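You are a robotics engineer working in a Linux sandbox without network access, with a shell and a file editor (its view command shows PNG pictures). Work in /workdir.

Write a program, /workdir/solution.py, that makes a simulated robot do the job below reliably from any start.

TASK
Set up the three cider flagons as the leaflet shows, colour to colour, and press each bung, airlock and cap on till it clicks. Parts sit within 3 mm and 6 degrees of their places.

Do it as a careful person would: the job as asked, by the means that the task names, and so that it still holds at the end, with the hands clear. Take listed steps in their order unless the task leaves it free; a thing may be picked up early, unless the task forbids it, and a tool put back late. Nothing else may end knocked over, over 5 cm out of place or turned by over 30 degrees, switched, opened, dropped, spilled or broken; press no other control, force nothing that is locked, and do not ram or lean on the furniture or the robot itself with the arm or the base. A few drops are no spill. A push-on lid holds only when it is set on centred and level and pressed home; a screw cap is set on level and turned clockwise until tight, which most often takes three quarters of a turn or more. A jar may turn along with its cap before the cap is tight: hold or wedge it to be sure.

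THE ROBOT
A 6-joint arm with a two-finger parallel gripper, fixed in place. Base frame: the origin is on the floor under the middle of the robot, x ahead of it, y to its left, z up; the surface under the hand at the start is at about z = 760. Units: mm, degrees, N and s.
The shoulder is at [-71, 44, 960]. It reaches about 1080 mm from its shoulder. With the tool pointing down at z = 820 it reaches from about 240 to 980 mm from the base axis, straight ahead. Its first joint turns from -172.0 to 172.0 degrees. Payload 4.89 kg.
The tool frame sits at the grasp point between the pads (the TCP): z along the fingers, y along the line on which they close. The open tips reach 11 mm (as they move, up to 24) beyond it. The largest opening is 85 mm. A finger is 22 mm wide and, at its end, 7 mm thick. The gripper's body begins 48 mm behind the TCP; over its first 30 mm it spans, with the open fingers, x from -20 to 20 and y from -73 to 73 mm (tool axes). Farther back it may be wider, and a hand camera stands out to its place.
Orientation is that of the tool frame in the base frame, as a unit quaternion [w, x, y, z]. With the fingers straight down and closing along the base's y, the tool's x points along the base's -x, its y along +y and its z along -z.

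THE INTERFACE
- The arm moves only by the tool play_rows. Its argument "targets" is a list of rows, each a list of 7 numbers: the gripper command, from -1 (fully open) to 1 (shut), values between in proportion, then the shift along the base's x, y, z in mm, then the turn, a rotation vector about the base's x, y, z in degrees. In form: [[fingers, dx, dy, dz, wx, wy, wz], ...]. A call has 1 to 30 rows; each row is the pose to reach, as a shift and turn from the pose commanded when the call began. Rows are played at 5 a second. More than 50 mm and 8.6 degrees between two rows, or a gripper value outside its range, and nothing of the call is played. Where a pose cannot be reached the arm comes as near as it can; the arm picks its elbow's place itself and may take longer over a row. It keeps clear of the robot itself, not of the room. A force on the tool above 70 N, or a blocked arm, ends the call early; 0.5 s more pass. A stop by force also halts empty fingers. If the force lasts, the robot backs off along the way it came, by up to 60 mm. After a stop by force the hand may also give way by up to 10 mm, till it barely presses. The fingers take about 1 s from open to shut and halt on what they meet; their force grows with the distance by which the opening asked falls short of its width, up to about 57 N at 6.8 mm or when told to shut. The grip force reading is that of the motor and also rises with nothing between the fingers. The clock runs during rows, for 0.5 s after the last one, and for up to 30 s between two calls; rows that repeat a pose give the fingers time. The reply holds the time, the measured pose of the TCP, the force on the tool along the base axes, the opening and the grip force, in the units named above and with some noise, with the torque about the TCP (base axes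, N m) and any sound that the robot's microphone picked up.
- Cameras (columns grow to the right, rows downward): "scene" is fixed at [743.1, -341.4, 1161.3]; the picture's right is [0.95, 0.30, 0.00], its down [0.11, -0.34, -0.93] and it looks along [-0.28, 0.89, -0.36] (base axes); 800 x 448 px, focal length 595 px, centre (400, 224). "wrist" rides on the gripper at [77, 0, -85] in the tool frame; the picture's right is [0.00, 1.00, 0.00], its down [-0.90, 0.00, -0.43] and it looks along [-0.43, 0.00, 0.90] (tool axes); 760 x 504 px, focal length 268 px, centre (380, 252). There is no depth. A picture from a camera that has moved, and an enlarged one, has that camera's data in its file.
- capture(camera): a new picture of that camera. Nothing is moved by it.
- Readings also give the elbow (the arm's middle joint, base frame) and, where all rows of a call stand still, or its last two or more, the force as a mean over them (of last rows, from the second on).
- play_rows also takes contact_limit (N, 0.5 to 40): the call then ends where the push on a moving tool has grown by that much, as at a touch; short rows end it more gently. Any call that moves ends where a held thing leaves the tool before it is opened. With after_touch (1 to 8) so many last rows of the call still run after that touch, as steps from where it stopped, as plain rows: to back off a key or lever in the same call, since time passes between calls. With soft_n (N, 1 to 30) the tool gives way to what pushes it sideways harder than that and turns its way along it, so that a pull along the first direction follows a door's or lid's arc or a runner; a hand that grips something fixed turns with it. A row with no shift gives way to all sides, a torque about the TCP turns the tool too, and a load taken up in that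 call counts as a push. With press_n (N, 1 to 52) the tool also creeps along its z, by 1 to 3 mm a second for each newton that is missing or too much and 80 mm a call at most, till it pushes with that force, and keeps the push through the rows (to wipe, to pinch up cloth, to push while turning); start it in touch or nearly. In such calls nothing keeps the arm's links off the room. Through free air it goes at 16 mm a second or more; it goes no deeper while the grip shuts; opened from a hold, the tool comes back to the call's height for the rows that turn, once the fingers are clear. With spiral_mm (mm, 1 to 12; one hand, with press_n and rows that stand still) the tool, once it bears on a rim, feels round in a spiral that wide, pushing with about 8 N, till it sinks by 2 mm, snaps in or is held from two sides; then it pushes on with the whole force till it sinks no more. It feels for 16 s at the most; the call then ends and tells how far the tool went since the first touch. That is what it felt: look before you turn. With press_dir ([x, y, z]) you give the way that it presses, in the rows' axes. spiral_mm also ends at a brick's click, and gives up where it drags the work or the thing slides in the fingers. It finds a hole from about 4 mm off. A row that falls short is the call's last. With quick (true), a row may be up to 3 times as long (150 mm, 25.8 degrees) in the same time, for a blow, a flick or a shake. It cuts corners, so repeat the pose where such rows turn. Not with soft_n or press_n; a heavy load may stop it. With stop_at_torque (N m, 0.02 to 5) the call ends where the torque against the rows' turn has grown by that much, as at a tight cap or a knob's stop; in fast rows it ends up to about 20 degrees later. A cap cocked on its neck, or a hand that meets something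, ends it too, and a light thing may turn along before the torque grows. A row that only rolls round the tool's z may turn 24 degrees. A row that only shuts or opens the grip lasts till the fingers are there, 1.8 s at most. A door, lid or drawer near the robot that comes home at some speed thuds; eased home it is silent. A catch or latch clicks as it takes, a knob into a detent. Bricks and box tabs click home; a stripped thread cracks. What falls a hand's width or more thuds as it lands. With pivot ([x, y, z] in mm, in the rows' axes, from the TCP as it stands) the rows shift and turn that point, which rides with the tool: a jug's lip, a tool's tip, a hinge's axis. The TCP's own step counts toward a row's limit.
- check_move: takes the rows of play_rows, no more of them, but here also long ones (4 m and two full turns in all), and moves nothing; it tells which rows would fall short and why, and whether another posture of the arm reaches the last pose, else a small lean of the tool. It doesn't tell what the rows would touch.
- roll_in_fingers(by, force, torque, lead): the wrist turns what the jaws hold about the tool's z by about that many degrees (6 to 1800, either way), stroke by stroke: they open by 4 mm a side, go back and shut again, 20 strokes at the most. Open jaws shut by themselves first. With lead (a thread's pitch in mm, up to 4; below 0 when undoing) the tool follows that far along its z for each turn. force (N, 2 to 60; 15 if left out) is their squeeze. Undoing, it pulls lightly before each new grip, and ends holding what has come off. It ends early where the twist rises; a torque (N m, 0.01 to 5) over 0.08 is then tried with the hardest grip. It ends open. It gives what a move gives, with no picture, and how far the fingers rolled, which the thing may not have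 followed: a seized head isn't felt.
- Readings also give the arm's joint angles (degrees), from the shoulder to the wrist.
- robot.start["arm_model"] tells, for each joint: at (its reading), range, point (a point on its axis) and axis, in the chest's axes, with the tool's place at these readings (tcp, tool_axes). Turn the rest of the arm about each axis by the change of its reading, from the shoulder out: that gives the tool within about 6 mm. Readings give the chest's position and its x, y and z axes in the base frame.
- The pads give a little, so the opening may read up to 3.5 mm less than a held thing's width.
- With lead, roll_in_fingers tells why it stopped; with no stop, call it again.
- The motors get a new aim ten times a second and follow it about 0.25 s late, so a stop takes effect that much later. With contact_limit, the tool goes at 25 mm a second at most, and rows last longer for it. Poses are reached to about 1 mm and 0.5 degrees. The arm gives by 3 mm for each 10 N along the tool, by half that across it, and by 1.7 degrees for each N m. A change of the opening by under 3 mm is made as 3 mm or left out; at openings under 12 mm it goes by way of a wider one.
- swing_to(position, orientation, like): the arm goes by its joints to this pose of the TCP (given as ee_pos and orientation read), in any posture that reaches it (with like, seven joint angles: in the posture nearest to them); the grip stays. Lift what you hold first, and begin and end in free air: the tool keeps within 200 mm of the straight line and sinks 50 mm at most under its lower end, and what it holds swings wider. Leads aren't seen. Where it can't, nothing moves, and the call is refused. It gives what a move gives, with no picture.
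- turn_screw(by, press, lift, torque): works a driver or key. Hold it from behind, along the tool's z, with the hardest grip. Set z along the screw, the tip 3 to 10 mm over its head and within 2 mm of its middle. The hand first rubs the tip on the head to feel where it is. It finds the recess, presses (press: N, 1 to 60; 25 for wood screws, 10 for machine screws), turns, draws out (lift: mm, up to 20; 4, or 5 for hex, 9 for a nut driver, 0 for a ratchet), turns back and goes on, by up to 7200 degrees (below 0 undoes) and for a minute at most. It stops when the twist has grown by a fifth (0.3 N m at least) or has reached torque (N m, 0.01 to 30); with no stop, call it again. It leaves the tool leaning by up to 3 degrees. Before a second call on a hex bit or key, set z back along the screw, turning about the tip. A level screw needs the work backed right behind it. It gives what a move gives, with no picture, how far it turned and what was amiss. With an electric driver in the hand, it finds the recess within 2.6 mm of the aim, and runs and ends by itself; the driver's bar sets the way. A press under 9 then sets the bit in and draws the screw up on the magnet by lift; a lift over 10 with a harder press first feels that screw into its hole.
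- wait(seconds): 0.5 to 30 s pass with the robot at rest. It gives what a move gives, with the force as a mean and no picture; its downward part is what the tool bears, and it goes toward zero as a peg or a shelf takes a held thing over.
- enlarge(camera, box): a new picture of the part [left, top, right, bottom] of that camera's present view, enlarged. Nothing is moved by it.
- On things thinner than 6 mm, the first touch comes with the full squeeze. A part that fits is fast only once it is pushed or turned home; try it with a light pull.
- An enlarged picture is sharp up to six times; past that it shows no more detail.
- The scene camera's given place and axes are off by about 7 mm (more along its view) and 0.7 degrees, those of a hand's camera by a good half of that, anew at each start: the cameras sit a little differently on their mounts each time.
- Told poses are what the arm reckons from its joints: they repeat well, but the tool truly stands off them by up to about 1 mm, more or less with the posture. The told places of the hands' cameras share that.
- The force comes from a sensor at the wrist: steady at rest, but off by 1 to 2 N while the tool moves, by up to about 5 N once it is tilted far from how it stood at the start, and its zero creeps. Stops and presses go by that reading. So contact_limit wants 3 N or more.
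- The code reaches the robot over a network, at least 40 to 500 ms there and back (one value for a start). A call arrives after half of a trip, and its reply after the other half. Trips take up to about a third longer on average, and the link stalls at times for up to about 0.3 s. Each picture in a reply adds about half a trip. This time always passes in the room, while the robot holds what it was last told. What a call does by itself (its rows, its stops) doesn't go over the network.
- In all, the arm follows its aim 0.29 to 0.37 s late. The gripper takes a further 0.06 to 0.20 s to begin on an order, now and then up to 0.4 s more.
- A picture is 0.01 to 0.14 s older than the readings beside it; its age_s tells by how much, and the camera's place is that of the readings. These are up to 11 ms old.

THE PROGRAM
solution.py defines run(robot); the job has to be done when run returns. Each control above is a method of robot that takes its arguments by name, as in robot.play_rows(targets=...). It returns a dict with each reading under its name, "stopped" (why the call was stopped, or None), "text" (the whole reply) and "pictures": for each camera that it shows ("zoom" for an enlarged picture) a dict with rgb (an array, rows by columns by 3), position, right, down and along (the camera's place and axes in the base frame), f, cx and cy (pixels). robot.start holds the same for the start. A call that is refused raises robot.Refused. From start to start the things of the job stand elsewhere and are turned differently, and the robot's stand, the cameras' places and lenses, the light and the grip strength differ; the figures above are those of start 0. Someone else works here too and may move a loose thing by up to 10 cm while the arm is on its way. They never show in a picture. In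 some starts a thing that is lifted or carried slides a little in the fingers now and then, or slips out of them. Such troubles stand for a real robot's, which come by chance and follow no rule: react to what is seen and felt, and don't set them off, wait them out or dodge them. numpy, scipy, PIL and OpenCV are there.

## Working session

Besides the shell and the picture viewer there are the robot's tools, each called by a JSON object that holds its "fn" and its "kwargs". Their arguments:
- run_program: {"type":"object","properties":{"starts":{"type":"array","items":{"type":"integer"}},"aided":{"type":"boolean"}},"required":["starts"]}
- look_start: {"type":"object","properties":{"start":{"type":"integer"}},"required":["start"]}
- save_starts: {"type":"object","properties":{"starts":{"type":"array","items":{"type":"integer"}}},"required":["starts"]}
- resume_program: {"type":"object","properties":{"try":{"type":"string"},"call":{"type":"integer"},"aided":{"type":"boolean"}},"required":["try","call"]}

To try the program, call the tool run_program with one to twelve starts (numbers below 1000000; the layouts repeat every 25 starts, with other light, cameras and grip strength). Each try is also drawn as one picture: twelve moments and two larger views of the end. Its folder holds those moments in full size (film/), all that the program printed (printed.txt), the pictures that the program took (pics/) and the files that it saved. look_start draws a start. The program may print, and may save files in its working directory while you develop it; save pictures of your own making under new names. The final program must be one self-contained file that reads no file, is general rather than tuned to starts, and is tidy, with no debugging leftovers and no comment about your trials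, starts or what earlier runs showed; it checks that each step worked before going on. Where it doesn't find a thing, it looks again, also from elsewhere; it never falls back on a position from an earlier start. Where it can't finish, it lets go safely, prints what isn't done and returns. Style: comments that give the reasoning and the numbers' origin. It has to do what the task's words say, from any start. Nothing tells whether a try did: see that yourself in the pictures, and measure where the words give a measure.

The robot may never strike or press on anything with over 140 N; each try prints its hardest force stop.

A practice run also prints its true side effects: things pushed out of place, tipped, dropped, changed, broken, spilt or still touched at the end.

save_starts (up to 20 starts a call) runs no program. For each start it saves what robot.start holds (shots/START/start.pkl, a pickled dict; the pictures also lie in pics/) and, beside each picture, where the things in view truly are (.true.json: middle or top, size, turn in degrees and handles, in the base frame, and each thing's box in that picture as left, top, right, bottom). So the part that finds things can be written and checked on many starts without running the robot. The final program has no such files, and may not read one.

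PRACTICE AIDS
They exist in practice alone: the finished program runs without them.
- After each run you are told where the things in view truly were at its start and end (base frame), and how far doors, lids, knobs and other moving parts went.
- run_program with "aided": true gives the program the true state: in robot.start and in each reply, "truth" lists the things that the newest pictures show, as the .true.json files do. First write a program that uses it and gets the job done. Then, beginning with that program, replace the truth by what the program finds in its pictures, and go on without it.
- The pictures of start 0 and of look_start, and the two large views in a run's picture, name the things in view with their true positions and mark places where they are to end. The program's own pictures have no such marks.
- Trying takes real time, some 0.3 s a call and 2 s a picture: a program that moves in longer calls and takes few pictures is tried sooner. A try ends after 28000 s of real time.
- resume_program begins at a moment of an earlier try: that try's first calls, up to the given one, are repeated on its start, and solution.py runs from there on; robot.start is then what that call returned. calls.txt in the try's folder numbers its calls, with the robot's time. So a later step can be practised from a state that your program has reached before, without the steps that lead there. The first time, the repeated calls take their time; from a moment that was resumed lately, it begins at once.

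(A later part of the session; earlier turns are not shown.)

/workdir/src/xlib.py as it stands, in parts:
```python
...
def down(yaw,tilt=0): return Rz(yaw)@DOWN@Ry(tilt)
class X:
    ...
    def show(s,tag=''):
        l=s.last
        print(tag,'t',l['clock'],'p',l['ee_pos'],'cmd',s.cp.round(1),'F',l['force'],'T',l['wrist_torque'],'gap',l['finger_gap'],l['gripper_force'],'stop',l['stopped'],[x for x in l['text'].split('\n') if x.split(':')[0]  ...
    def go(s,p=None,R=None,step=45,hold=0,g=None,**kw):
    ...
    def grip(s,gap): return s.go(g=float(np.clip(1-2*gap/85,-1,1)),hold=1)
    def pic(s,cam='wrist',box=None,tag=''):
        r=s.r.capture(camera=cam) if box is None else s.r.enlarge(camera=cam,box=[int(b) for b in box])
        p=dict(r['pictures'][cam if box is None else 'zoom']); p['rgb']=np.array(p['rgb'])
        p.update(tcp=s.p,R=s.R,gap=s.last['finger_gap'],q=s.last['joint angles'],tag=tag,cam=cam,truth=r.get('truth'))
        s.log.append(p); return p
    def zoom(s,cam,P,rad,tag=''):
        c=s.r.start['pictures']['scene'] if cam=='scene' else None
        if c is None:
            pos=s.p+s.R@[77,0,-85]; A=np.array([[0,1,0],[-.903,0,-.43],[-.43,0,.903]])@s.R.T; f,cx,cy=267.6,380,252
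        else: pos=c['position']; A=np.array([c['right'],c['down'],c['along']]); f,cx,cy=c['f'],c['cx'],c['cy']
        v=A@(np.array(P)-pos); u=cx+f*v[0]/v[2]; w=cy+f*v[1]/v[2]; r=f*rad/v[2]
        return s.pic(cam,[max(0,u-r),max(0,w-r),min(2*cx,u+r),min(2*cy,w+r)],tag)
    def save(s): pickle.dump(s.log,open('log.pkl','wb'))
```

{"fn": "run_program", "kwargs": {"starts": [0], "aided": true}}

```text
start 0: the program ran to its end; ended at 47 s after 43 calls; force stops 0; side effects: none; picture: runs/005_start0/film.png
truly, at the start (base frame, mm): stoneware flagon middle [369.0, 611.0, 807.0], turned -30.0 degrees; stoneware flagon middle [467.0, 716.0, 807.0], turned -61.0 degrees; stoneware flagon middle [387.0, 336.0, 807.0], turned 125.0 degrees; bung middle [563.0, 225.0, 753.0], turned -35.0 degrees; airlock middle [482.0, 212.0, 756.0], turned -30.0 degrees; dust cap middle [496.0, 302.0, 746.0], turned 50.0 degrees; bung middle [554.0, 659.0, 753.0], turned -140.0 degrees; airlock middle [538.0, 443.0, 782.0], turned -22.0 degrees; dust cap middle [643.0, 195.0, 746.0], turned -136.0 degrees; bung middle [619.0, 617.0, 753.0], turned -109.0 degrees; airlock middle [599.0, 583.0, 756.0], turned 46.0 degrees; dust cap middle [413.0, 472.0, 746.0], turned -5.0 degrees; apple middle [98.0, 623.0, 791.0], turned -145.0 degrees; apple middle [35.0, 559.0, 792.0], turned 130.0 degrees; quince middle [187.0, 704.0, 801.0], turned 44.0 degrees; right balance pan middle [-18.0, 760.0, 877.0], turned to 0.0 degrees (shut -10.0, open 10.0)
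truly, at the end (base frame, mm): stoneware flagon middle [369.0, 611.0, 807.0], turned -30.0 degrees; stoneware flagon middle [467.0, 716.0, 807.0], turned -61.0 degrees; stoneware flagon middle [387.0, 336.0, 807.0], turned 125.0 degrees; bung middle [563.0, 225.0, 753.0], turned -35.0 degrees; airlock middle [482.0, 212.0, 756.0], turned -30.0 degrees; dust cap middle [496.0, 302.0, 746.0], turned 50.0 degrees; bung middle [554.0, 659.0, 753.0], turned -140.0 degrees; airlock middle [538.0, 443.0, 782.0], turned -22.0 degrees; dust cap middle [643.0, 195.0, 746.0], turned -136.0 degrees; bung middle [619.0, 617.0, 753.0], turned -109.0 degrees; airlock middle [599.0, 583.0, 756.0], turned 46.0 degrees; dust cap middle [413.0, 472.0, 746.0], turned -5.0 degrees; airlock stand middle [745.0, 342.0, 755.0], turned -45.0 degrees; cider flagons leaflet middle [797.0, 634.0, 873.0], turned -45.0 degrees; cheese mould middle [771.0, 160.0, 771.0], turned -45.0 degrees
truly, parts that move: right balance pan turns from -10 (shut) to 10 (open) degrees: 0 at the start, 0 to 0 on the way, 0 at the end
240.0]
chest position: [-0.0, 0.1, 960.0]
chest axes: [[1.0, 0.0, 0.0], [0.0, 1.0, 0.0], [0.0, 0.0, 1.0]]
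 t 4.5 p [499.7, 429.7, 1119.9] cmd [ 500.  430. 1120.] F [-0.5, 0.2, 0.1] T [-0.01, -0.03, 0.01] gap 85.3 0.0 stop None ["joints allow a turn about the tool's z of: [140.0, -200.0]"]
[31.7, 14.8, 0.0, 76.5, 91.2, 90.0, 31.7] 2.2526590824127197
3.0631766319274902
 t 8.0 p [499.7, 429.7, 1119.9] cmd [ 500.  430. 1120.] F [-0.5, 0.6, 0.2] T [-0.1, -0.06, 0.01] gap 85.3 0.1 stop None ["joints allow a turn about the tool's z of: [230.0, -110.0]"]
[31.7, 14.8, 0.0, 76.5, 91.2, 89.9, -58.4] 4.6195292472839355
5.403629779815674
 t 11.3 p [520.3, 480.2, 1120.0] cmd [ 520.  480. 1120.] F [-0.2, -0.3, 0.1] T [0.05, -0.01, -0.01] gap 85.3 0.1 stop None ["joints allow a turn about the tool's z of: [310.0, -40.0]"]
[34.6, 22.2, 0.0, 66.5, 88.5, 90.0, -135.5] 6.866867542266846
7.572082996368408
 t 14.9 p [520.4, 480.4, 1120.2] cmd [ 520.  480. 1120.] F [0.0, -0.2, 0.3] T [0.03, 0.0, 0.0] gap 85.3 0.0 stop None ["joints allow a turn about the tool's z of: [220.0, -130.0]"]
[34.5, 22.1, 0.0, 66.7, 88.8, 89.9, -45.6] 9.291331768035889
10.113088130950928
 t 19.6 p [500.1, 429.9, 1119.7] cmd [ 500.  430. 1120.] F [0.0, 0.4, 0.4] T [-0.08, 0.02, -0.01] gap 85.3 0.1 stop None ["joints allow a turn about the tool's z of: [80.0, -260.0]"]
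[31.7, 14.8, 0.0, 76.6, 91.4, 89.9, 91.8] 12.516051769256592
13.249844074249268
 t 28.7 p [499.9, 300.6, 999.8] cmd [ 500.  300. 1000.] F [0.1, 0.8, 0.4] T [-0.13, 0.02, 0.0] gap 60.5 0.1 stop None ['mean force: [-0.07, 0.66, 0.21]', "joints allow a turn about the tool's z of: [260.0, -80.0]"]
 t 30.5 p [499.9, 300.6, 999.8] cmd [ 500.  300. 1000.] F [-0.3, 0.7, 0.5] T [-0.11, -0.02, 0.0] gap 40.5 0.1 stop None ['mean force: [-0.06, 0.68, 0.25]', "joints allow a turn about the tool's z of: [260.0, -80.0]"]
 t 32.1 p [499.9, 300.6, 999.8] cmd [ 500.  300. 1000.] F [-0.1, 1.0, 0.3] T [-0.14, -0.01, 0.0] gap 31.3 0.1 stop None ['mean force: [-0.06, 0.68, 0.29]', "joints allow a turn about the tool's z of: [260.0, -80.0]"]
 t 34.0 p [499.9, 300.6, 999.8] cmd [ 500.  300. 1000.] F [0.0, 1.1, 0.4] T [-0.16, 0.0, 0.0] gap 20.4 0.0 stop None ['mean force: [-0.06, 0.69, 0.29]', "joints allow a turn about the tool's z of: [260.0, -80.0]"]
 t 35.8 p [499.9, 300.6, 999.8] cmd [ 500.  300. 1000.] F [0.0, 0.9, 0.2] T [-0.14, 0.02, 0.0] gap 0.0 42.1 stop None ['mean force: [-0.05, 0.67, 0.29]', "joints allow a turn about the tool's z of: [260.0, -80.0]"]
```

```bash
cd /workdir; head -c 1200 runs/005_start0/printed.txt; cat > tools.py <<'E'
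import pickle,numpy as np,cv2
from PIL import Image
def mont(ims,path,cols=2,size=None):
    ims=[np.asarray(i) for i in ims]
    if size: ims=[cv2.resize(i,(int(i.shape[1]*size),int(i.shape[0]*size)),interpolation=cv2.INTER_AREA if size<1 else cv2.INTER_CUBIC) for i in ims]
    H=max(i.shape[0] for i in ims); W=max(i.shape[1] for i in ims)
    rows=(len(ims)+cols-1)//cols
    o=np.zeros((rows*H,cols*W,3),np.uint8)
    for k,i in enumerate(ims):
        if i.ndim==2: i=np.dstack([i]*3)
        o[k//cols*H:k//cols*H+i.shape[0],k%cols*W:k%cols*W+i.shape[1]]=i
    Image.fromarray(o).save(path)
def load(run): return pickle.load(open(f'/workdir/runs/{run}/log.pkl','rb'))
E
python3 -c "
from tools import *
L=load('005_start0')
for i,p in enumerate(L): print(i,p['cam'],p['rgb'].shape,p['f'],p['gap'])
mont([L[i]['rgb'] for i in (0,1,2,4,20,22)],'v/a.png')
mont([L[i]['rgb'] for i in (6,8,14,18,23,25)],'v/b.png')
"
```

```text
dict_keys(['stopped', 'text', 'clock', 'ee_pos', 'orientation', 'force', 'wrist_torque', 'finger_gap', 'gripper_force', 'joint angles', 'elbow', "joints allow a turn about the tool's z of", 'chest position', 'chest axes', 'truth', 'pictures']) dict_keys([]) 0.8012449741363525
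clock: 1.6
ee_pos: [118.1, 596.0, 1120.1]
orientation: [0.0, 0.0, 1.0, 0.0]
force: [-0.4, 0.0, 0.0]
wrist_torque: [-0.01, -0.06, -0.02]
finger_gap: 85.3
gripper_force: 0.1
joint angles: [71.5, 12.5, 0.0, 79.4, 91.9, 90.0, 71.5]
elbow: [82.8, 89.2, 1374.9]
joints allow a turn about the tool's z of: [100.0, -240.0]
chest position: [-0.0, 0.1, 960.0]
chest axes: [[1.0, 0.0, 0.0], [0.0, 1.0, 0.0], [0.0, 0.0, 1.0]]
 t 4.5 p [499.7, 429.7, 1119.9] cmd [ 500.  430. 1120.] F [-0.5, 0.2, 0.1] T [-0.01, -0.03, 0.01] gap 85.3 0.0 stop None ["joints allow a turn about the tool's z of: [140.0, -200.0]"]
[31.7, 14.8, 0.0, 76.5, 91.2, 90.0, 31.7] 2.2526590824127197
3.0631766319274902
 t 8.0 p [499.7, 429.7, 1119.9] cmd [ 500.  430. 1120.] F [-0.5, 0.6, 0.2] T [-0.1, -0.06, 0.01] gap 85.3 0.1 stop None ["joints allow a turn about the tool's z of: [230.0, -110.0]"]
[31.7, 14.8, 0.0, 76.5, 91.2, 89.9, -58.4] 4.6195292472839355
0 wrist (504, 760, 3) 267.6 85.3
1 wrist (504, 760, 3) 267.6 85.3
2 wrist (504, 760, 3) 267.6 85.3
3 wrist (504, 760, 3) 267.6 85.3
4 wrist (504, 760, 3) 267.6 85.3
5 scene (448, 800, 3) 595.2 85.3
6 scene (448, 800, 3) 1360.4 85.3
7 wrist (504, 760, 3) 267.6 85.3
8 scene (448, 800, 3) 1360.4 85.3
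9 wrist (504, 760, 3) 267.6 85.3
10 scene (448, 800, 3) 1932.2 60.5
11 wrist (504, 760, 3) 267.6 60.5
12 scene (448, 800, 3) 1932.2 40.5
13 wrist (504, 760, 3) 267.6 40.5
14 scene (448, 800, 3) 1932.2 31.3
15 wrist (504, 760, 3) 267.6 31.3
16 scene (448, 800, 3) 1932.2 20.4
17 wrist (504, 760, 3) 267.6 20.4
18 scene (448, 800, 3) 1932.2 0.0
19 wrist (504, 760, 3) 267.6 0.0
20 wrist (504, 760, 3) 267.6 85.3
21 scene (448, 800, 3) 595.2 85.3
22 wrist (504, 760, 3) 267.6 85.3
23 scene (448, 800, 3) 595.2 85.3
24 wrist (504, 760, 3) 267.6 85.3
25 scene (448, 800, 3) 595.2 85.3
```

View /workdir/v/a.png

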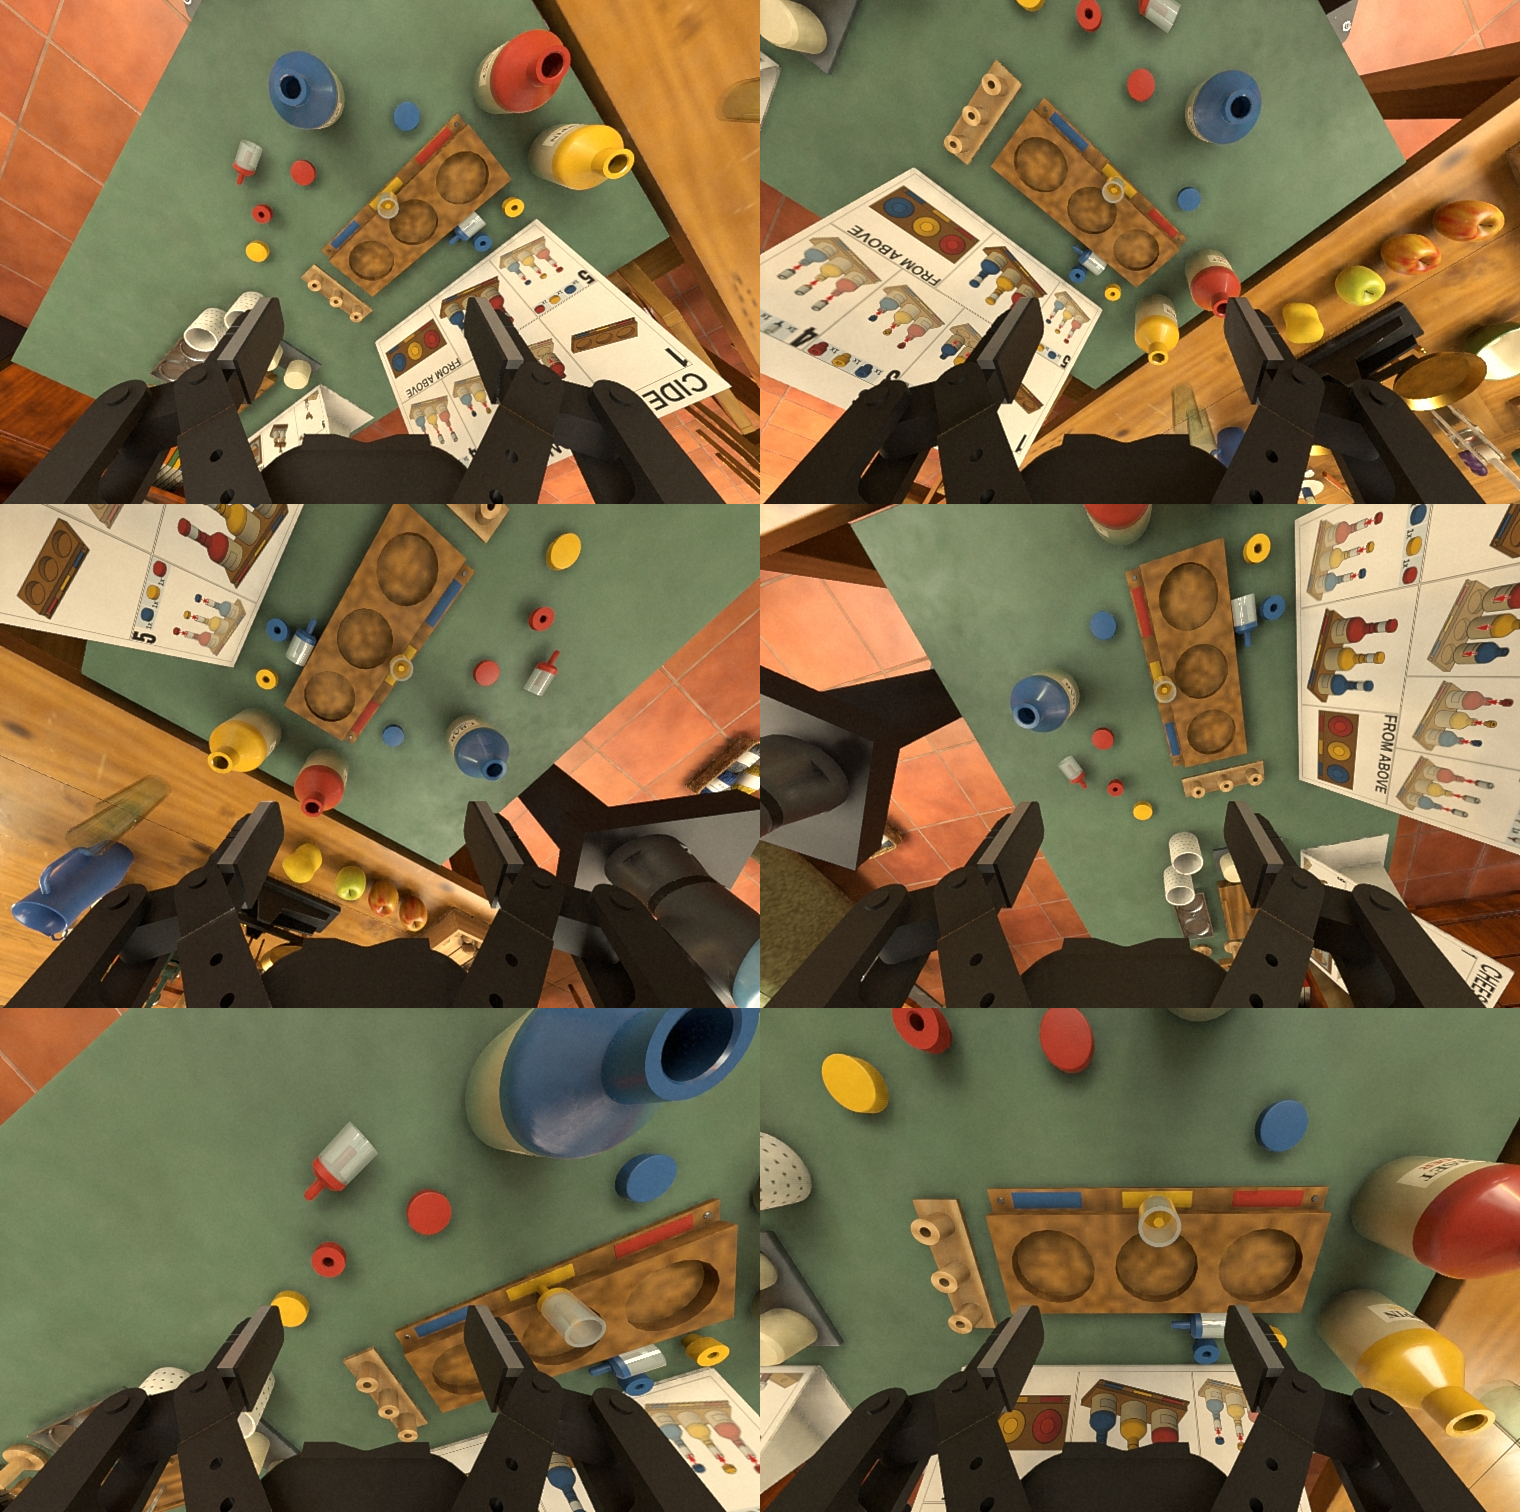

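View /workdir/v/b.png

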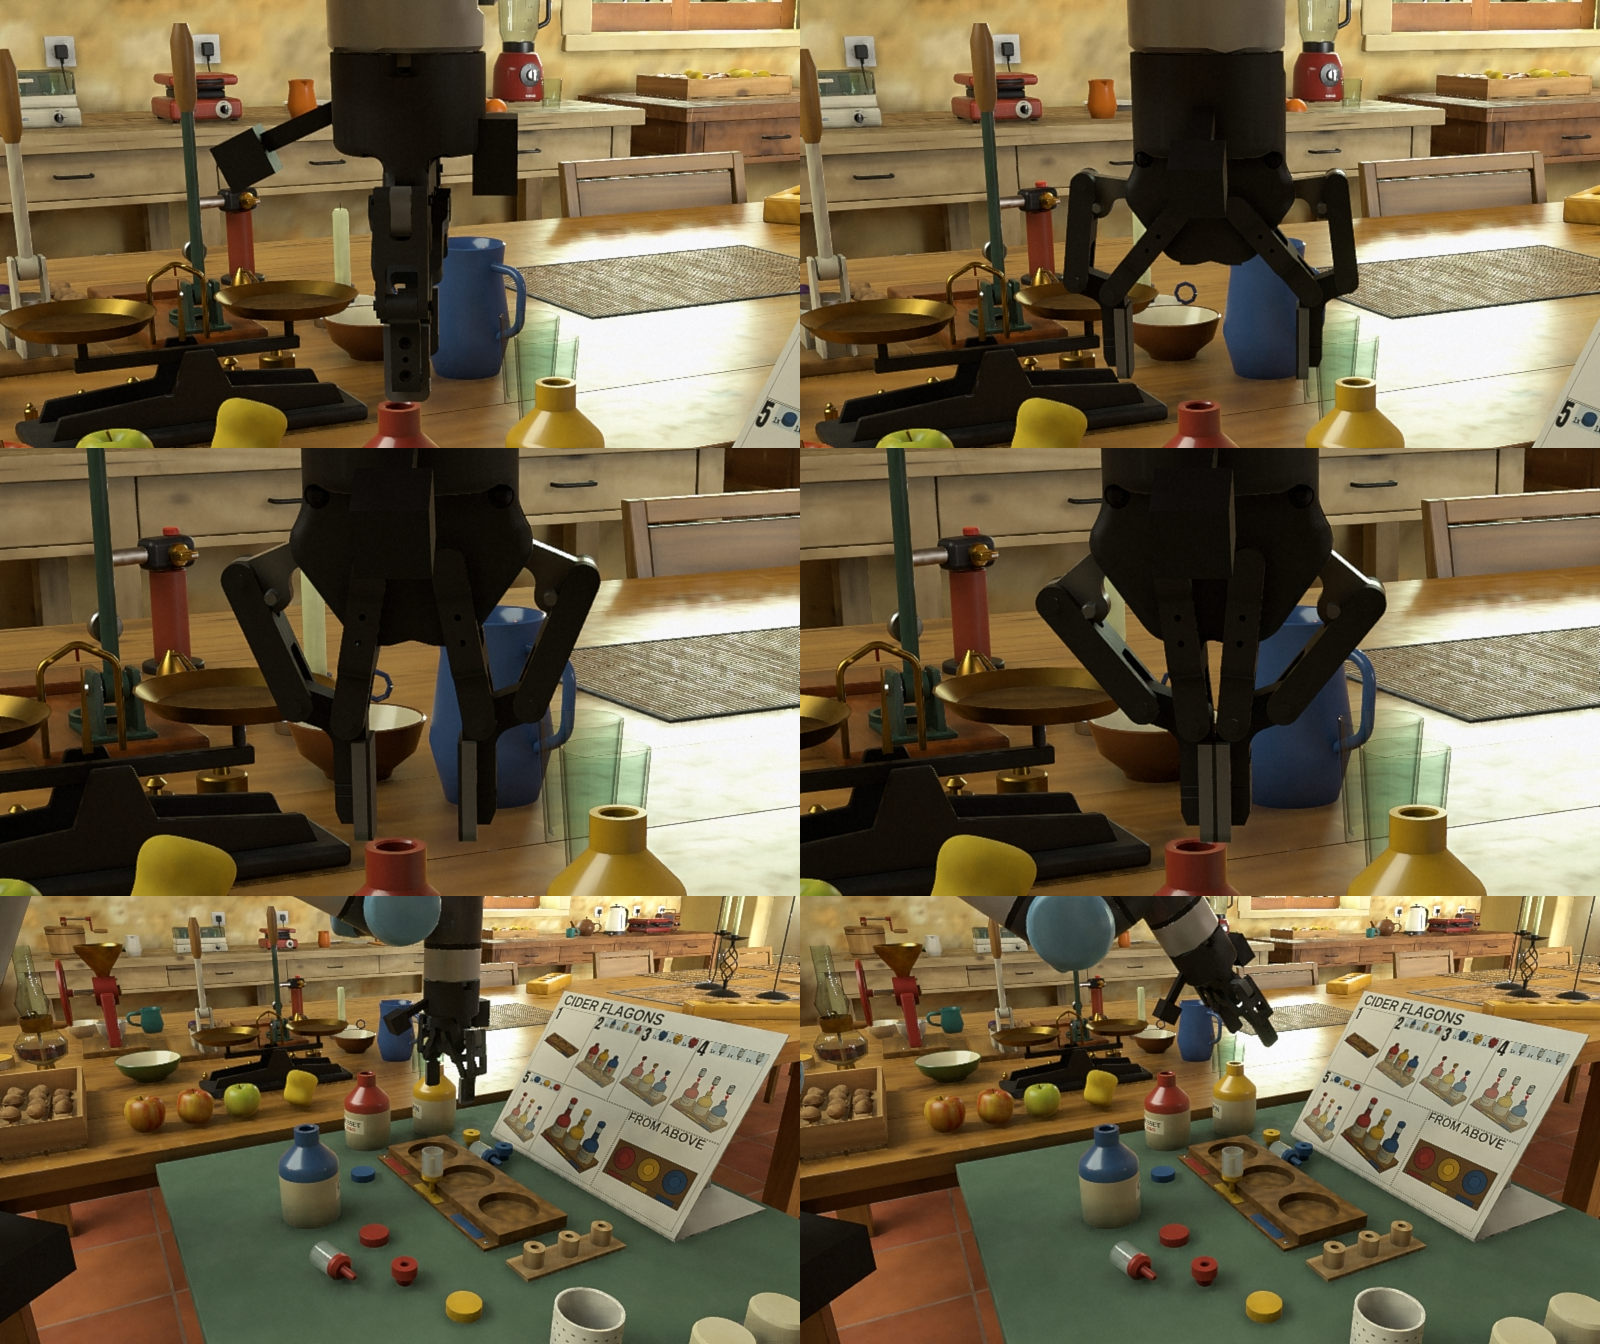

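```bash
cd /workdir; ls . src runs; cat > m1.py <<'E'
from tools import *
L=load('005_start0')
# overlay a tool-frame grid on side views of the gripper
def proj(p,P):
    A=np.array([p['right'],p['down'],p['along']]); v=(np.asarray(P,float)-p['position'])@A.T
    return np.stack([p['cx']+p['f']*v[...,0]/v[...,2],p['cy']+p['f']*v[...,1]/v[...,2]],-1)
def back(p,uv,axis):
    A=np.array([p['right'],p['down'],p['along']]); d=np.array([(uv[0]-p['cx'])/p['f'],(uv[1]-p['cy'])/p['f'],1])@A
    o=p['R'].T@(p['position']-p['tcp']); d=p['R'].T@d
    return (o-d*o[axis]/d[axis]).round(1)
p=L[6]
for n,uv in dict(camL=(210,149),camB=(235,191),camT=(258,125),camR=(283,168),boxTR=(517,114),boxBR=(517,195),boxBL=(472,195),bodyL=(331,100),bodyR=(484,100),bodyBL=(340,153),ftL=(385,400),ftR=(430,400),kL=(368,200),kR=(450,200),top=(405,50),brk=(330,105)).items(): print(n,back(p,uv,1))
p=L[8]
for n,uv in dict(oL=(264,285),oR=(558,285),uL=(270,175),uR=(548,175),tipLi=(333,378),tipLo=(319,378),tipRi=(495,378),tipRo=(508,378),backL=(305,363),backR=(522,363),padtop=(330,308),palm=(410,263),kn=(300,300),camTL=(372,141),camBR=(428,218)).items(): print(n,back(p,uv,0))
p=L[14]
for n,uv in dict(tipLi=(376,392),tipLo=(356,392),tipRi=(458,392),tipRo=(477,392),bL=(337,375),bR=(496,375),kL=(331,285),oL=(290,265),oR=(548,265),wL=(220,125),wR=(600,125),padtop=(372,294),palm=(410,197)).items(): print(n,back(p,uv,0))
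E
python3 m1.py
```

```text
.:
mont.py
pics
runs
shots
solution.py
src
start0
tools.py
v

runs:
002_start1
004_start0
005_start0

src:
e1.py
xlib.py
camL [ 93.6   0.  -87.3]
camB [ 82.6   0.  -67.1]
camT [ 69.4   0.  -98.7]
camR [ 58.2   0.  -78.2]
boxTR [ -56.7    0.  -104. ]
boxBR [-57.1   0.  -65.3]
boxBL [-34.8   0.  -65.3]
bodyL [  33.3    0.  -110.4]
bodyR [ -40.7    0.  -110.5]
bodyBL [ 29.9   0.  -85.5]
ftL [10.8  0.  40.3]
ftR [-12.8   0.   40.2]
kL [ 16.8   0.  -62.8]
kR [-23.9   0.  -62.9]
top [  -2.9    0.  -133.3]
brk [  33.9    0.  -108.1]
oL [  0.   71.  -20.1]
oR [  0.  -78.3 -20.5]
uL [  0.   65.  -74.8]
uR [  0.  -72.2 -75. ]
tipLi [ 0.  37.7 28.6]
tipLo [ 0.  45.  28.6]
tipRi [  0.  -46.6  28.3]
tipRo [  0.  -53.4  28.3]
backL [ 0.  52.  20.6]
backR [  0.  -60.6  20.2]
padtop [ 0.  37.9 -8.4]
palm [  0.   -3.4 -31.5]
kn [  0.   53.  -12.4]
camTL [  0.   14.1 -91.1]
camBR [  0.  -12.8 -54. ]
tipLi [ 0.  10.7 41.3]
tipLo [ 0.  18.1 41.4]
tipRi [  0.  -19.5  41.2]
tipRo [  0.  -26.5  41.2]
bL [ 0.  24.9 34.9]
bR [  0.  -33.5  34.7]
kL [ 0.  26.1  1.2]
oL [ 0.  40.6 -6.1]
oR [  0.  -52.3  -6.4]
wL [  0.   63.3 -55.9]
wR [  0.  -70.1 -56.2]
padtop [ 0.  11.3  4.5]
palm [  0.   -3.1 -30.7]
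```

```bash
cd /workdir; cat >> tools.py <<'E'
def proj(p,P):
    A=np.array([p['right'],p['down'],p['along']]); v=(np.asarray(P,float)-p['position'])@A.T
    return np.stack([p['cx']+p['f']*v[...,0]/v[...,2],p['cy']+p['f']*v[...,1]/v[...,2]],-1)
def backz(p,uv,z):
    A=np.array([p['right'],p['down'],p['along']]); d=np.array([(uv[0]-p['cx'])/p['f'],(uv[1]-p['cy'])/p['f'],1])@A
    o=p['position']; return (o+d*(z-o[2])/d[2])
E
cat > m2.py <<'E'
from tools import *
from scipy.optimize import least_squares
from scipy.spatial.transform import Rotation as Rot
L=load('005_start0')
# rough mount calibration from the holes of the bungs and the caps' tops (truth known)
V=[L[i] for i in (0,1,2,3,4,20,22,24)]
pts=[([563,225,766],'r'),([554,659,766],'y'),([619,617,766],'b'),([496,302,753],'r'),([643,195,753],'y'),([413,472,753],'b')]
obs=[]
for p in V:
    h=cv2.cvtColor(p['rgb'],cv2.COLOR_RGB2HSV).astype(int)
    M=dict(r=((h[...,0]<8)|(h[...,0]>172))&(h[...,1]>140),y=(abs(h[...,0]-22)<4)&(h[...,1]>170),b=(abs(h[...,0]-104)<10)&(h[...,1]>70))
    for P,c in pts[3:]:
        P=np.array(P,float); P[2]=746.5
        uv=proj(p,P)
        if not(30<uv[0]<730 and 30<uv[1]<290): continue
        n,lab,st,ce=cv2.connectedComponentsWithStats(M[c].astype(np.uint8))
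        k=np.argmin(np.linalg.norm(ce-uv,axis=1)+1e3*(st[:,4]<40))
        if np.linalg.norm(ce[k]-uv)<12: obs.append((p,P,ce[k]+.5))
def corr(p,m):
    q=dict(p); A=np.array([p['right'],p['down'],p['along']]); q['position']=p['position']+A.T@m[:3]
    A=Rot.from_rotvec(m[3:],degrees=True).as_matrix()@A; q['right'],q['down'],q['along']=A; return q
r=least_squares(lambda m:np.concatenate([proj(corr(p,m),P)-uv for p,P,uv in obs]+[m[:3]/10,m[3:]/1]),np.zeros(6),loss='soft_l1')
print(len(obs),r.x.round(2),r.fun.round(1))
np.save('mount0.npy',r.x)
u=np.array([1,-1,0])/2**.5; w=np.array([1,1,0])/2**.5; c=np.array([570,500,0])
ims=[]
for i,z in ((22,760),(4,760),(22,746),(2,760)):
    p=corr(L[i],r.x)
    a,b=np.meshgrid(np.arange(-200,300,.5),np.arange(-110,130,.5))
    uv=proj(p,c+a[...,None]*u+b[...,None]*w+[0,0,z]).astype(np.float32)-.5
    im=cv2.remap(p['rgb'],uv[...,0],uv[...,1],cv2.INTER_CUBIC)
    for k in range(0,1000,100): cv2.line(im,(k,0),(k,480),(255,255,255),1)
    for k in range(20,480,100): cv2.line(im,(0,k),(1000,k),(255,255,255),1)
    ims.append(im)
mont(ims,'v/a.png')
E
python3 m2.py
```

```text
16 [ 3.38 -0.79 -3.13  0.44  0.34 -0.25] [ 0.1 -0.5 -0.4  0.2 -0.1 -0.7  0.2  0.1  0.3 -0.3 -0.1  0.5 -0.3  0.1
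  0.3  0.6  0.5  0.5  0.5 -0.1 -0.1 -0.3 -0.5 -0.4  0.2 -0.4 -0.   0.5
 -0.2  0.4 -0.2 -0.4  0.3 -0.1 -0.3  0.4  0.3 -0.3]
```

View /workdir/v/a.png

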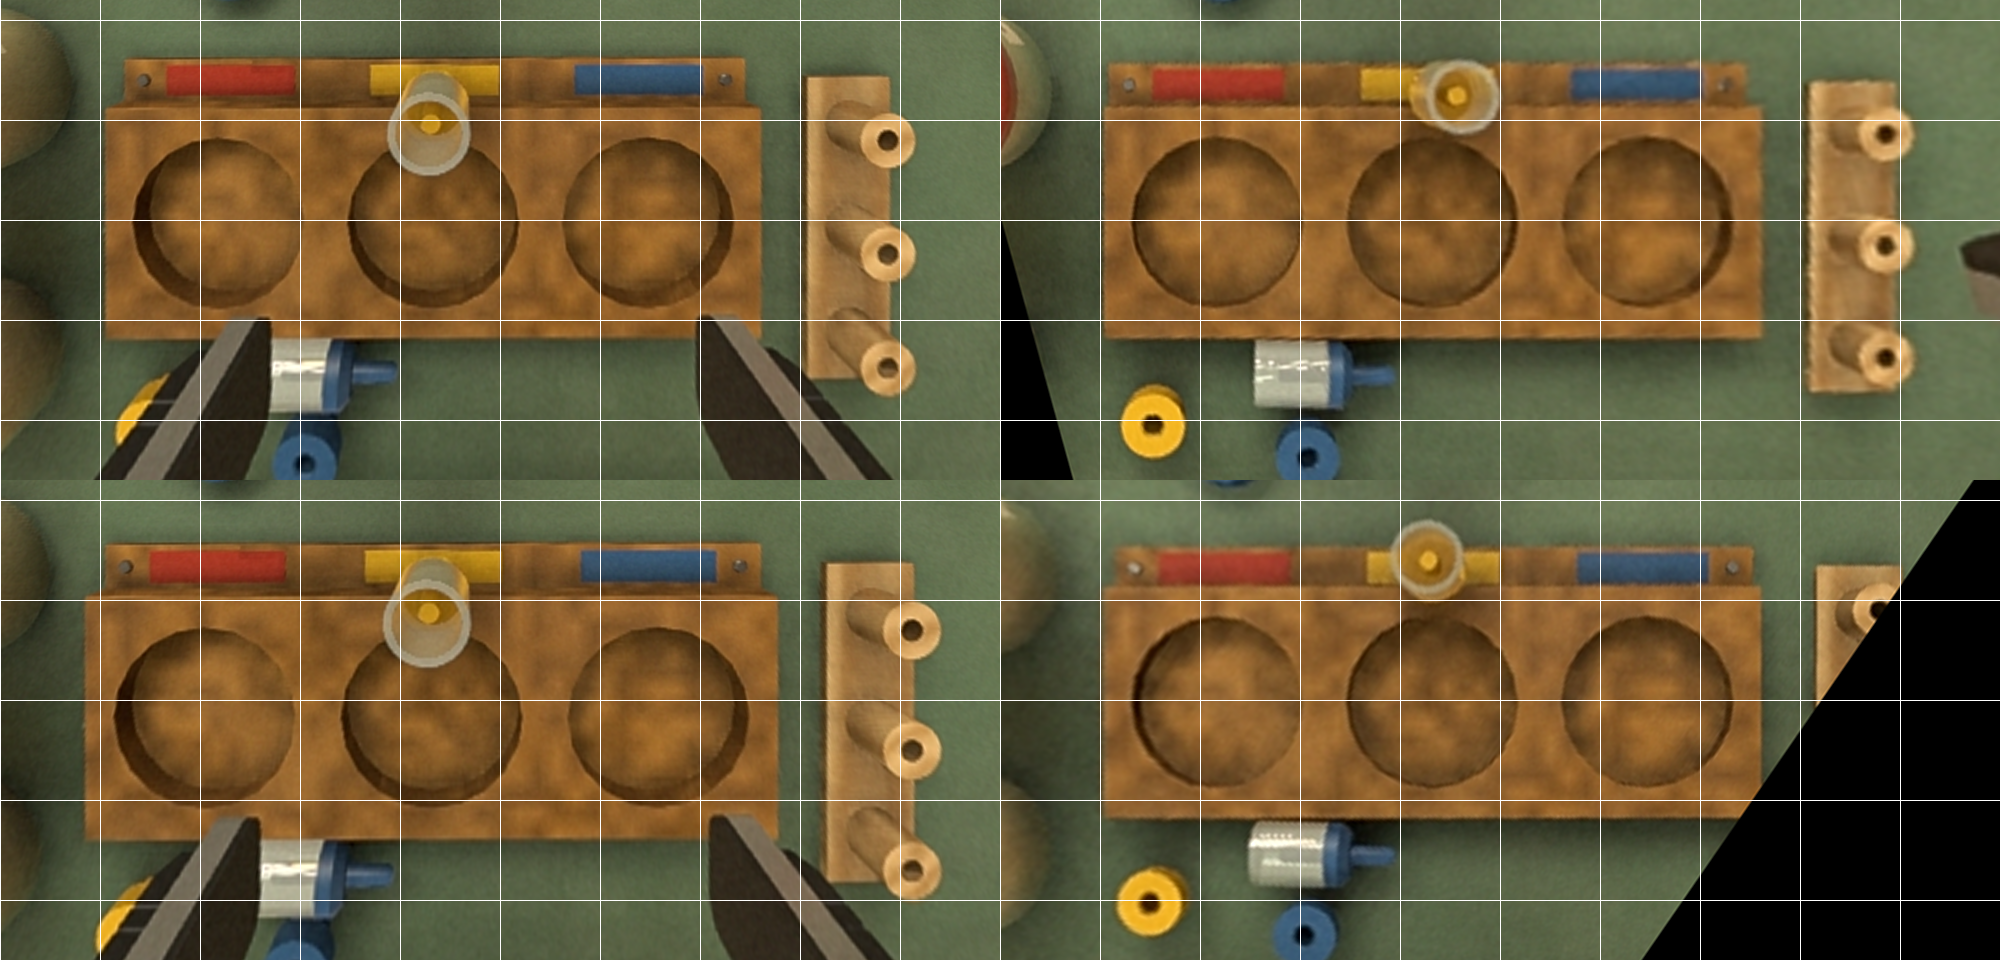

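```bash
cd /workdir; python3 - <<'E'
exec(open('m2.py').read().split("u=np.array")[0])
p=corr(L[20],r.x)
a=backz(p,(309.5,189.5),756); b=backz(p,(361,130),756); print(a,b,(a+b)/2,np.degrees(np.arctan2(*(b-a)[1::-1])))
E
sed -i "s/'chest position','chest axes')\])/'chest position','chest axes',\"joints allow a turn about the tool's z of\")])/" src/xlib.py
cat > src/e2.py <<'E'
def tr(x,name,near):
    t=x.r.capture(camera='scene')['truth']+x.r.capture(camera='wrist')['truth']
    t=[a for a in t if a['name']==name]; a=min(t,key=lambda a:np.linalg.norm(np.array(a['centre'])-near)); print('   truth',name,a['centre'],a['yaw'],a['tilt'],a['foot_top_z'])
def run(robot):
    x=X(robot); W=np.array([506.0,565.4,0]); Z=lambda z:np.array([0,0,z])
    x.go([118,596,1050]); x.go([369,611,1000],down(45),hold=1); x.grip(55); x.go([369,611,880],hold=2); x.show('at neck')
    x.grip(0); x.show('gripped'); x.zoom('scene',x.p,70); x.pic()
    x.go([369,611,930],hold=3); x.show('lifted')
    x.go(W+Z(930),hold=2); x.go(W+Z(905),hold=2); x.show('over well'); x.zoom('scene',W+Z(780),70); x.pic()
    x.go(W+Z(878),contact_limit=5); x.show('down'); x.go(hold=3); x.show('still')
    x.grip(55); x.show('open'); x.go(W+Z(1000),hold=1); tr(x,'stoneware flagon',W+Z(813))
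    x.go([563,225,1000]); x.go([563,225,840],hold=1); x.pic(); x.zoom('wrist',[563,225,753],35); x.go([563,225,778],hold=2); x.grip(0); x.show('bung gripped'); x.zoom('scene',x.p,70)
    x.go([563,225,960],hold=2); x.show('lifted'); x.pic(); x.go(W+Z(960)); x.go(W+Z(926),hold=3); x.show('over'); x.pic(); x.zoom('wrist',W+Z(890),40); x.zoom('scene',W+Z(900),60)
    for z in np.arange(920,892,-1.5):
        x.go(W+Z(z),hold=2); x.show('bung')
        if x.last['force'][2]>50: break
    x.zoom('scene',W+Z(900),60); tr(x,'bung',W+Z(883))
    x.go(W+Z(908),hold=2); x.show('relax'); x.go(W+Z(910),hold=2); x.show('pull')
    x.go(W+Z(908),hold=2); x.grip(55); x.go(W+Z(1000),hold=1); tr(x,'bung',W+Z(883)); x.zoom('scene',W+Z(900),60)
    x.save()
E
cat src/xlib.py src/e2.py > solution.py
```

```text
16 [ 3.38 -0.79 -3.13  0.44  0.34 -0.25] [ 0.1 -0.5 -0.4  0.2 -0.1 -0.7  0.2  0.1  0.3 -0.3 -0.1  0.5 -0.3  0.1
  0.3  0.6  0.5  0.5  0.5 -0.1 -0.1 -0.3 -0.5 -0.4  0.2 -0.4 -0.   0.5
 -0.2  0.4 -0.2 -0.4  0.3 -0.1 -0.3  0.4  0.3 -0.3]
[511.62597751 195.96593137 756.        ] [453.57678548 226.65897237 756.        ] [482.60138149 211.31245187 756.        ] 152.1327147869477
```

{"fn": "run_program", "kwargs": {"starts": [0], "aided": true}}

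```text
start 0: the program ran to its end; ended at 74 s after 62 calls; force stops 0; side effects: none; picture: runs/006_start0/film.png
truly, at the start (base frame, mm): stoneware flagon middle [369.0, 611.0, 807.0], turned -30.0 degrees; stoneware flagon middle [467.0, 716.0, 807.0], turned -61.0 degrees; stoneware flagon middle [387.0, 336.0, 807.0], turned 125.0 degrees; bung middle [563.0, 225.0, 753.0], turned -35.0 degrees; airlock middle [482.0, 212.0, 756.0], turned -30.0 degrees; dust cap middle [496.0, 302.0, 746.0], turned 50.0 degrees; bung middle [554.0, 659.0, 753.0], turned -140.0 degrees; airlock middle [538.0, 443.0, 782.0], turned -22.0 degrees; dust cap middle [643.0, 195.0, 746.0], turned -136.0 degrees; bung middle [619.0, 617.0, 753.0], turned -109.0 degrees; airlock middle [599.0, 583.0, 756.0], turned 46.0 degrees; dust cap middle [413.0, 472.0, 746.0], turned -5.0 degrees; apple middle [98.0, 623.0, 791.0], turned -145.0 degrees; apple middle [35.0, 559.0, 792.0], turned 130.0 degrees; quince middle [187.0, 704.0, 801.0], turned 44.0 degrees; right balance pan middle [-18.0, 760.0, 877.0], turned to 0.0 degrees (shut -10.0, open 10.0)
truly, at the end (base frame, mm): stoneware flagon middle [506.0, 566.0, 813.0], turned -29.0 degrees; stoneware flagon middle [467.0, 716.0, 807.0], turned -61.0 degrees; stoneware flagon middle [387.0, 336.0, 807.0], turned 125.0 degrees; bung middle [506.0, 566.0, 881.0], turned -23.0 degrees; airlock middle [482.0, 212.0, 756.0], turned -30.0 degrees; dust cap middle [496.0, 302.0, 746.0], turned 50.0 degrees; bung middle [554.0, 659.0, 753.0], turned -140.0 degrees; airlock middle [538.0, 443.0, 782.0], turned -22.0 degrees; dust cap middle [643.0, 195.0, 746.0], turned -136.0 degrees; bung middle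 [619.0, 617.0, 753.0], turned -109.0 degrees; airlock middle [599.0, 583.0, 756.0], turned 46.0 degrees; dust cap middle [413.0, 472.0, 746.0], turned -5.0 degrees; cider flagons leaflet middle [797.0, 634.0, 873.0], turned -45.0 degrees; quince middle [187.0, 704.0, 801.0], turned 44.0 degrees; airlock stand middle [745.0, 342.0, 755.0], turned -45.0 degrees; tumbler middle [396.0, 948.0, 808.0], turned -45.0 degrees
truly, parts that move: right balance pan turns from -10 (shut) to 10 (open) degrees: 0 at the start, 0 to 0 on the way, 0 at the end
, 0.0] gap 28.9 56.7 stop None ['mean force: [-1.19, -0.47, 8.63]']
bung t 49.4 p [505.6, 565.0, 914.6] cmd [506.  565.4 909.5] F [-1.4, -0.8, 11.4] T [-0.06, 0.08, 0.0] gap 28.9 56.9 stop None ['mean force: [-1.58, -0.74, 11.29]']
bung t 50.8 p [505.6, 565.0, 914.3] cmd [506.  565.4 908. ] F [-1.9, -1.0, 12.6] T [-0.05, 0.04, 0.0] gap 28.9 56.7 stop None ['mean force: [-1.7, -0.84, 12.48]']
bung t 52.1 p [505.8, 565.2, 912.1] cmd [506.  565.4 906.5] F [-1.5, -0.4, 11.1] T [-0.08, 0.04, -0.02] gap 28.9 57.0 stop None ['mean force: [-1.3, -0.55, 10.86]']
bung t 53.5 p [505.8, 565.2, 912.1] cmd [506.  565.4 905. ] F [-1.8, -1.1, 15.2] T [-0.08, 0.09, -0.02] gap 28.9 56.5 stop None ['mean force: [-1.94, -1.12, 14.77]']
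bung t 54.9 p [505.8, 565.2, 911.9] cmd [506.  565.4 903.5] F [-2.4, -1.4, 17.0] T [-0.07, 0.05, -0.02] gap 28.9 56.6 stop None ['mean force: [-2.19, -1.36, 16.64]']
bung t 56.3 p [505.5, 565.0, 911.4] cmd [506.  565.4 902. ] F [-2.5, -1.7, 18.6] T [-0.07, 0.07, -0.03] gap 28.9 56.5 stop None ['mean force: [-2.45, -1.6, 18.52]']
bung t 57.7 p [505.5, 565.0, 911.0] cmd [506.  565.4 900.5] F [-2.8, -1.8, 20.8] T [-0.11, 0.1, -0.02] gap 28.9 56.7 stop None ['mean force: [-2.82, -1.92, 20.68]']
bung t 59.0 p [505.7, 565.1, 910.6] cmd [506.  565.4 899. ] F [-3.2, -2.1, 22.9] T [-0.12, 0.1, -0.02] gap 28.9 57.0 stop None ['mean force: [-3.14, -2.25, 22.7]']
bung t 60.4 p [505.7, 565.0, 910.2] cmd [506.  565.4 897.5] F [-3.4, -2.9, 26.1] T [-0.09, 0.17, -0.03] gap 28.9 56.9 stop None ['mean force: [-3.74, -2.77, 25.94]']
bung t 61.8 p [505.5, 564.8, 909.8] cmd [506.  565.4 896. ] F [-4.1, -3.2, 28.4] T [-0.13, 0.14, -0.02] gap 28.9 56.8 stop None ['mean force: [-4.12, -3.14, 28.25]']
bung t 63.2 p [505.5, 565.1, 905.3] cmd [506.  565.4 894.5] F [-2.6, -1.4, 23.0] T [-0.28, 0.11, 0.0] gap 28.9 56.7 stop None ['mean force: [-3.67, -2.58, 25.85]', 'heard: snap']
bung t 64.6 p [505.5, 565.1, 905.3] cmd [506.  565.4 893. ] F [-4.3, -2.3, 26.8] T [-0.28, 0.2, 0.0] gap 28.9 57.7 stop None ['mean force: [-3.88, -2.7, 25.68]']
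   truth bung [507.0, 566.0, 881.0] -23.0 0 [868.0, 894.0]
relax t 66.4 p [505.5, 565.1, 905.6] cmd [506.  565.4 908. ] F [-0.1, 0.6, -5.9] T [-0.08, 0.01, 0.01] gap 28.9 56.5 stop None ['mean force: [0.11, 0.66, -3.73]']
pull t 67.7 p [505.9, 565.2, 907.5] cmd [506.  565.4 910. ] F [0.3, 0.6, -6.5] T [-0.09, 0.08, 0.0] gap 28.9 56.9 stop None ['mean force: [0.22, 0.54, -6.49]']
   truth bung [506.0, 566.0, 881.0] -23.0 0 [868.0, 894.0]
```

```bash
cd /workdir; head -20 runs/006_start0/printed.txt | cut -c1-200; python3 -c "
from tools import *
L=load('006_start0')
print([(i,p['cam'],round(p['f'])) for i,p in enumerate(L)])
mont([L[i]['rgb'] for i in (0,2,5,6,6+1,8,9,10,12)],'v/a.png',3,.75)
"
```

```text
at neck t 7.1 p [369.1, 611.0, 880.0] cmd [369. 611. 880.] F [-0.2, 0.2, 0.6] T [-0.04, -0.02, 0.0] gap 55.1 0.1 stop None ['mean force: [-0.18, 0.44, 0.03]']
gripped t 9.0 p [368.9, 611.2, 880.1] cmd [369. 611. 880.] F [-1.5, 1.5, 0.4] T [-0.06, -0.05, -0.01] gap 32.6 56.4 stop None ['mean force: [-1.05, 0.96, 0.47]']
lifted t 11.1 p [369.2, 611.1, 929.8] cmd [369. 611. 930.] F [-0.1, 0.1, -6.6] T [-0.01, -0.02, -0.01] gap 32.6 56.5 stop None ['mean force: [-0.29, -0.13, -6.33]']
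over well t 14.4 p [506.7, 565.4, 904.9] cmd [506.  565.4 905. ] F [-0.3, 0.0, -6.0] T [-0.01, -0.03, 0.0] gap 32.6 56.8 stop None ['mean force: [-0.07, 0.05, -6.35]']
down t 16.6 p [506.3, 566.1, 885.9] cmd [506.3 566.1 885.9] F [0.2, 0.3, -5.3] T [0.01, -0.08, 0.0] gap 32.6 57.1 stop stopped in row 1: the force on the tool changed by as much as was asked; the comm
still t 18.1 p [506.3, 566.1, 885.9] cmd [506.3 566.1 885.9] F [0.0, 0.1, -5.7] T [0.01, -0.04, 0.0] gap 32.3 57.0 stop None ['mean force: [-0.02, 0.14, -5.51]']
open t 19.7 p [506.3, 565.5, 886.2] cmd [506.3 566.1 885.9] F [0.1, 0.3, 0.4] T [-0.04, 0.02, -0.02] gap 55.1 0.1 stop None ['mean force: [0.03, 0.35, -0.73]']
   truth stoneware flagon [506.0, 566.0, 813.0] -29.0 0 [746.0, 881.0]
bung gripped t 29.7 p [563.1, 224.0, 778.5] cmd [563. 225. 778.] F [0.0, 0.4, 2.8] T [-0.06, -0.05, 0.0] gap 19.0 56.4 stop None ['mean force: [0.14, 0.24, 1.74]']
lifted t 32.1 p [562.5, 223.8, 960.3] cmd [563. 225. 960.] F [0.0, -0.1, 0.0] T [0.01, 0.01, -0.03] gap 18.4 56.8 stop None ['mean force: [-0.51, 0.06, 0.33]']
over t 38.0 p [505.8, 565.0, 926.2] cmd [506.  565.4 926. ] F [0.1, 0.4, 0.6] T [-0.06, 0.01, -0.02] gap 28.9 56.9 stop None ['mean force: [0.16, 0.41, 0.47]']
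bung t 39.8 p [505.7, 564.8, 920.2] cmd [506.  565.4 920. ] F [0.2, 0.1, 0.6] T [-0.01, 0.04, 0.0] gap 28.9 57.0 stop None ['mean force: [0.06, 0.27, 0.42]']
bung t 41.2 p [505.8, 564.7, 919.0] cmd [506.  565.4 918.5] F [0.0, 0.1, 0.8] T [-0.01, 0.01, 0.01] gap 28.9 57.2 stop None ['mean force: [0.05, 0.18, 0.46]']
bung t 42.5 p [505.8, 564.8, 917.3] cmd [506.  565.4 917. ] F [-0.2, 0.3, 0.2] T [-0.03, -0.01, -0.01] gap 28.9 57.2 stop None ['mean force: [-0.19, 0.29, 0.65]']
bung t 43.9 p [505.6, 564.9, 917.2] cmd [506.  565.4 915.5] F [-0.2, 0.5, 3.0] T [0.01, 0.03, 0.0] gap 28.9 56.8 stop None ['mean force: [-0.44, 0.32, 2.73]']
bung t 45.3 p [505.6, 565.2, 916.5] cmd [506.  565.4 914. ] F [-0.8, 0.0, 5.9] T [-0.02, 0.02, -0.01] gap 28.9 56.2 stop None ['mean force: [-0.72, -0.05, 5.75]']
bung t 46.7 p [505.6, 565.0, 915.9] cmd [506.  565.4 912.5] F [-1.1, -0.1, 7.7] T [-0.06, 0.02, 0.01] gap 28.9 56.9 stop None ['mean force: [-1.05, -0.24, 7.58]']
bung t 48.0 p [505.6, 565.0, 915.5] cmd [506.  565.4 911. ] F [-1.5, -0.5, 8.7] T [-0.04, -0.01, 0.0] gap 28.9 56.7 stop None ['mean force: [-1.19, -0.47, 8.63]']
bung t 49.4 p [505.6, 565.0, 914.6] cmd [506.  565.4 909.5] F [-1.4, -0.8, 11.4] T [-0.06, 0.08, 0.0] gap 28.9 56.9 stop None ['mean force: [-1.58, -0.74, 11.29]']
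bung t 50.8 p [505.6, 565.0, 914.3] cmd [506.  565.4 908. ] F [-1.9, -1.0, 12.6] T [-0.05, 0.04, 0.0] gap 28.9 56.7 stop None ['mean force: [-1.7, -0.84, 12.48]']
[(0, 'scene', 3375), (1, 'wrist', 268), (2, 'scene', 3213), (3, 'wrist', 268), (4, 'wrist', 268), (5, 'wrist', 1362), (6, 'scene', 2222), (7, 'wrist', 268), (8, 'wrist', 268), (9, 'wrist', 899), (10, 'scene', 3603), (11, 'scene', 3603), (12, 'scene', 3603)]
```

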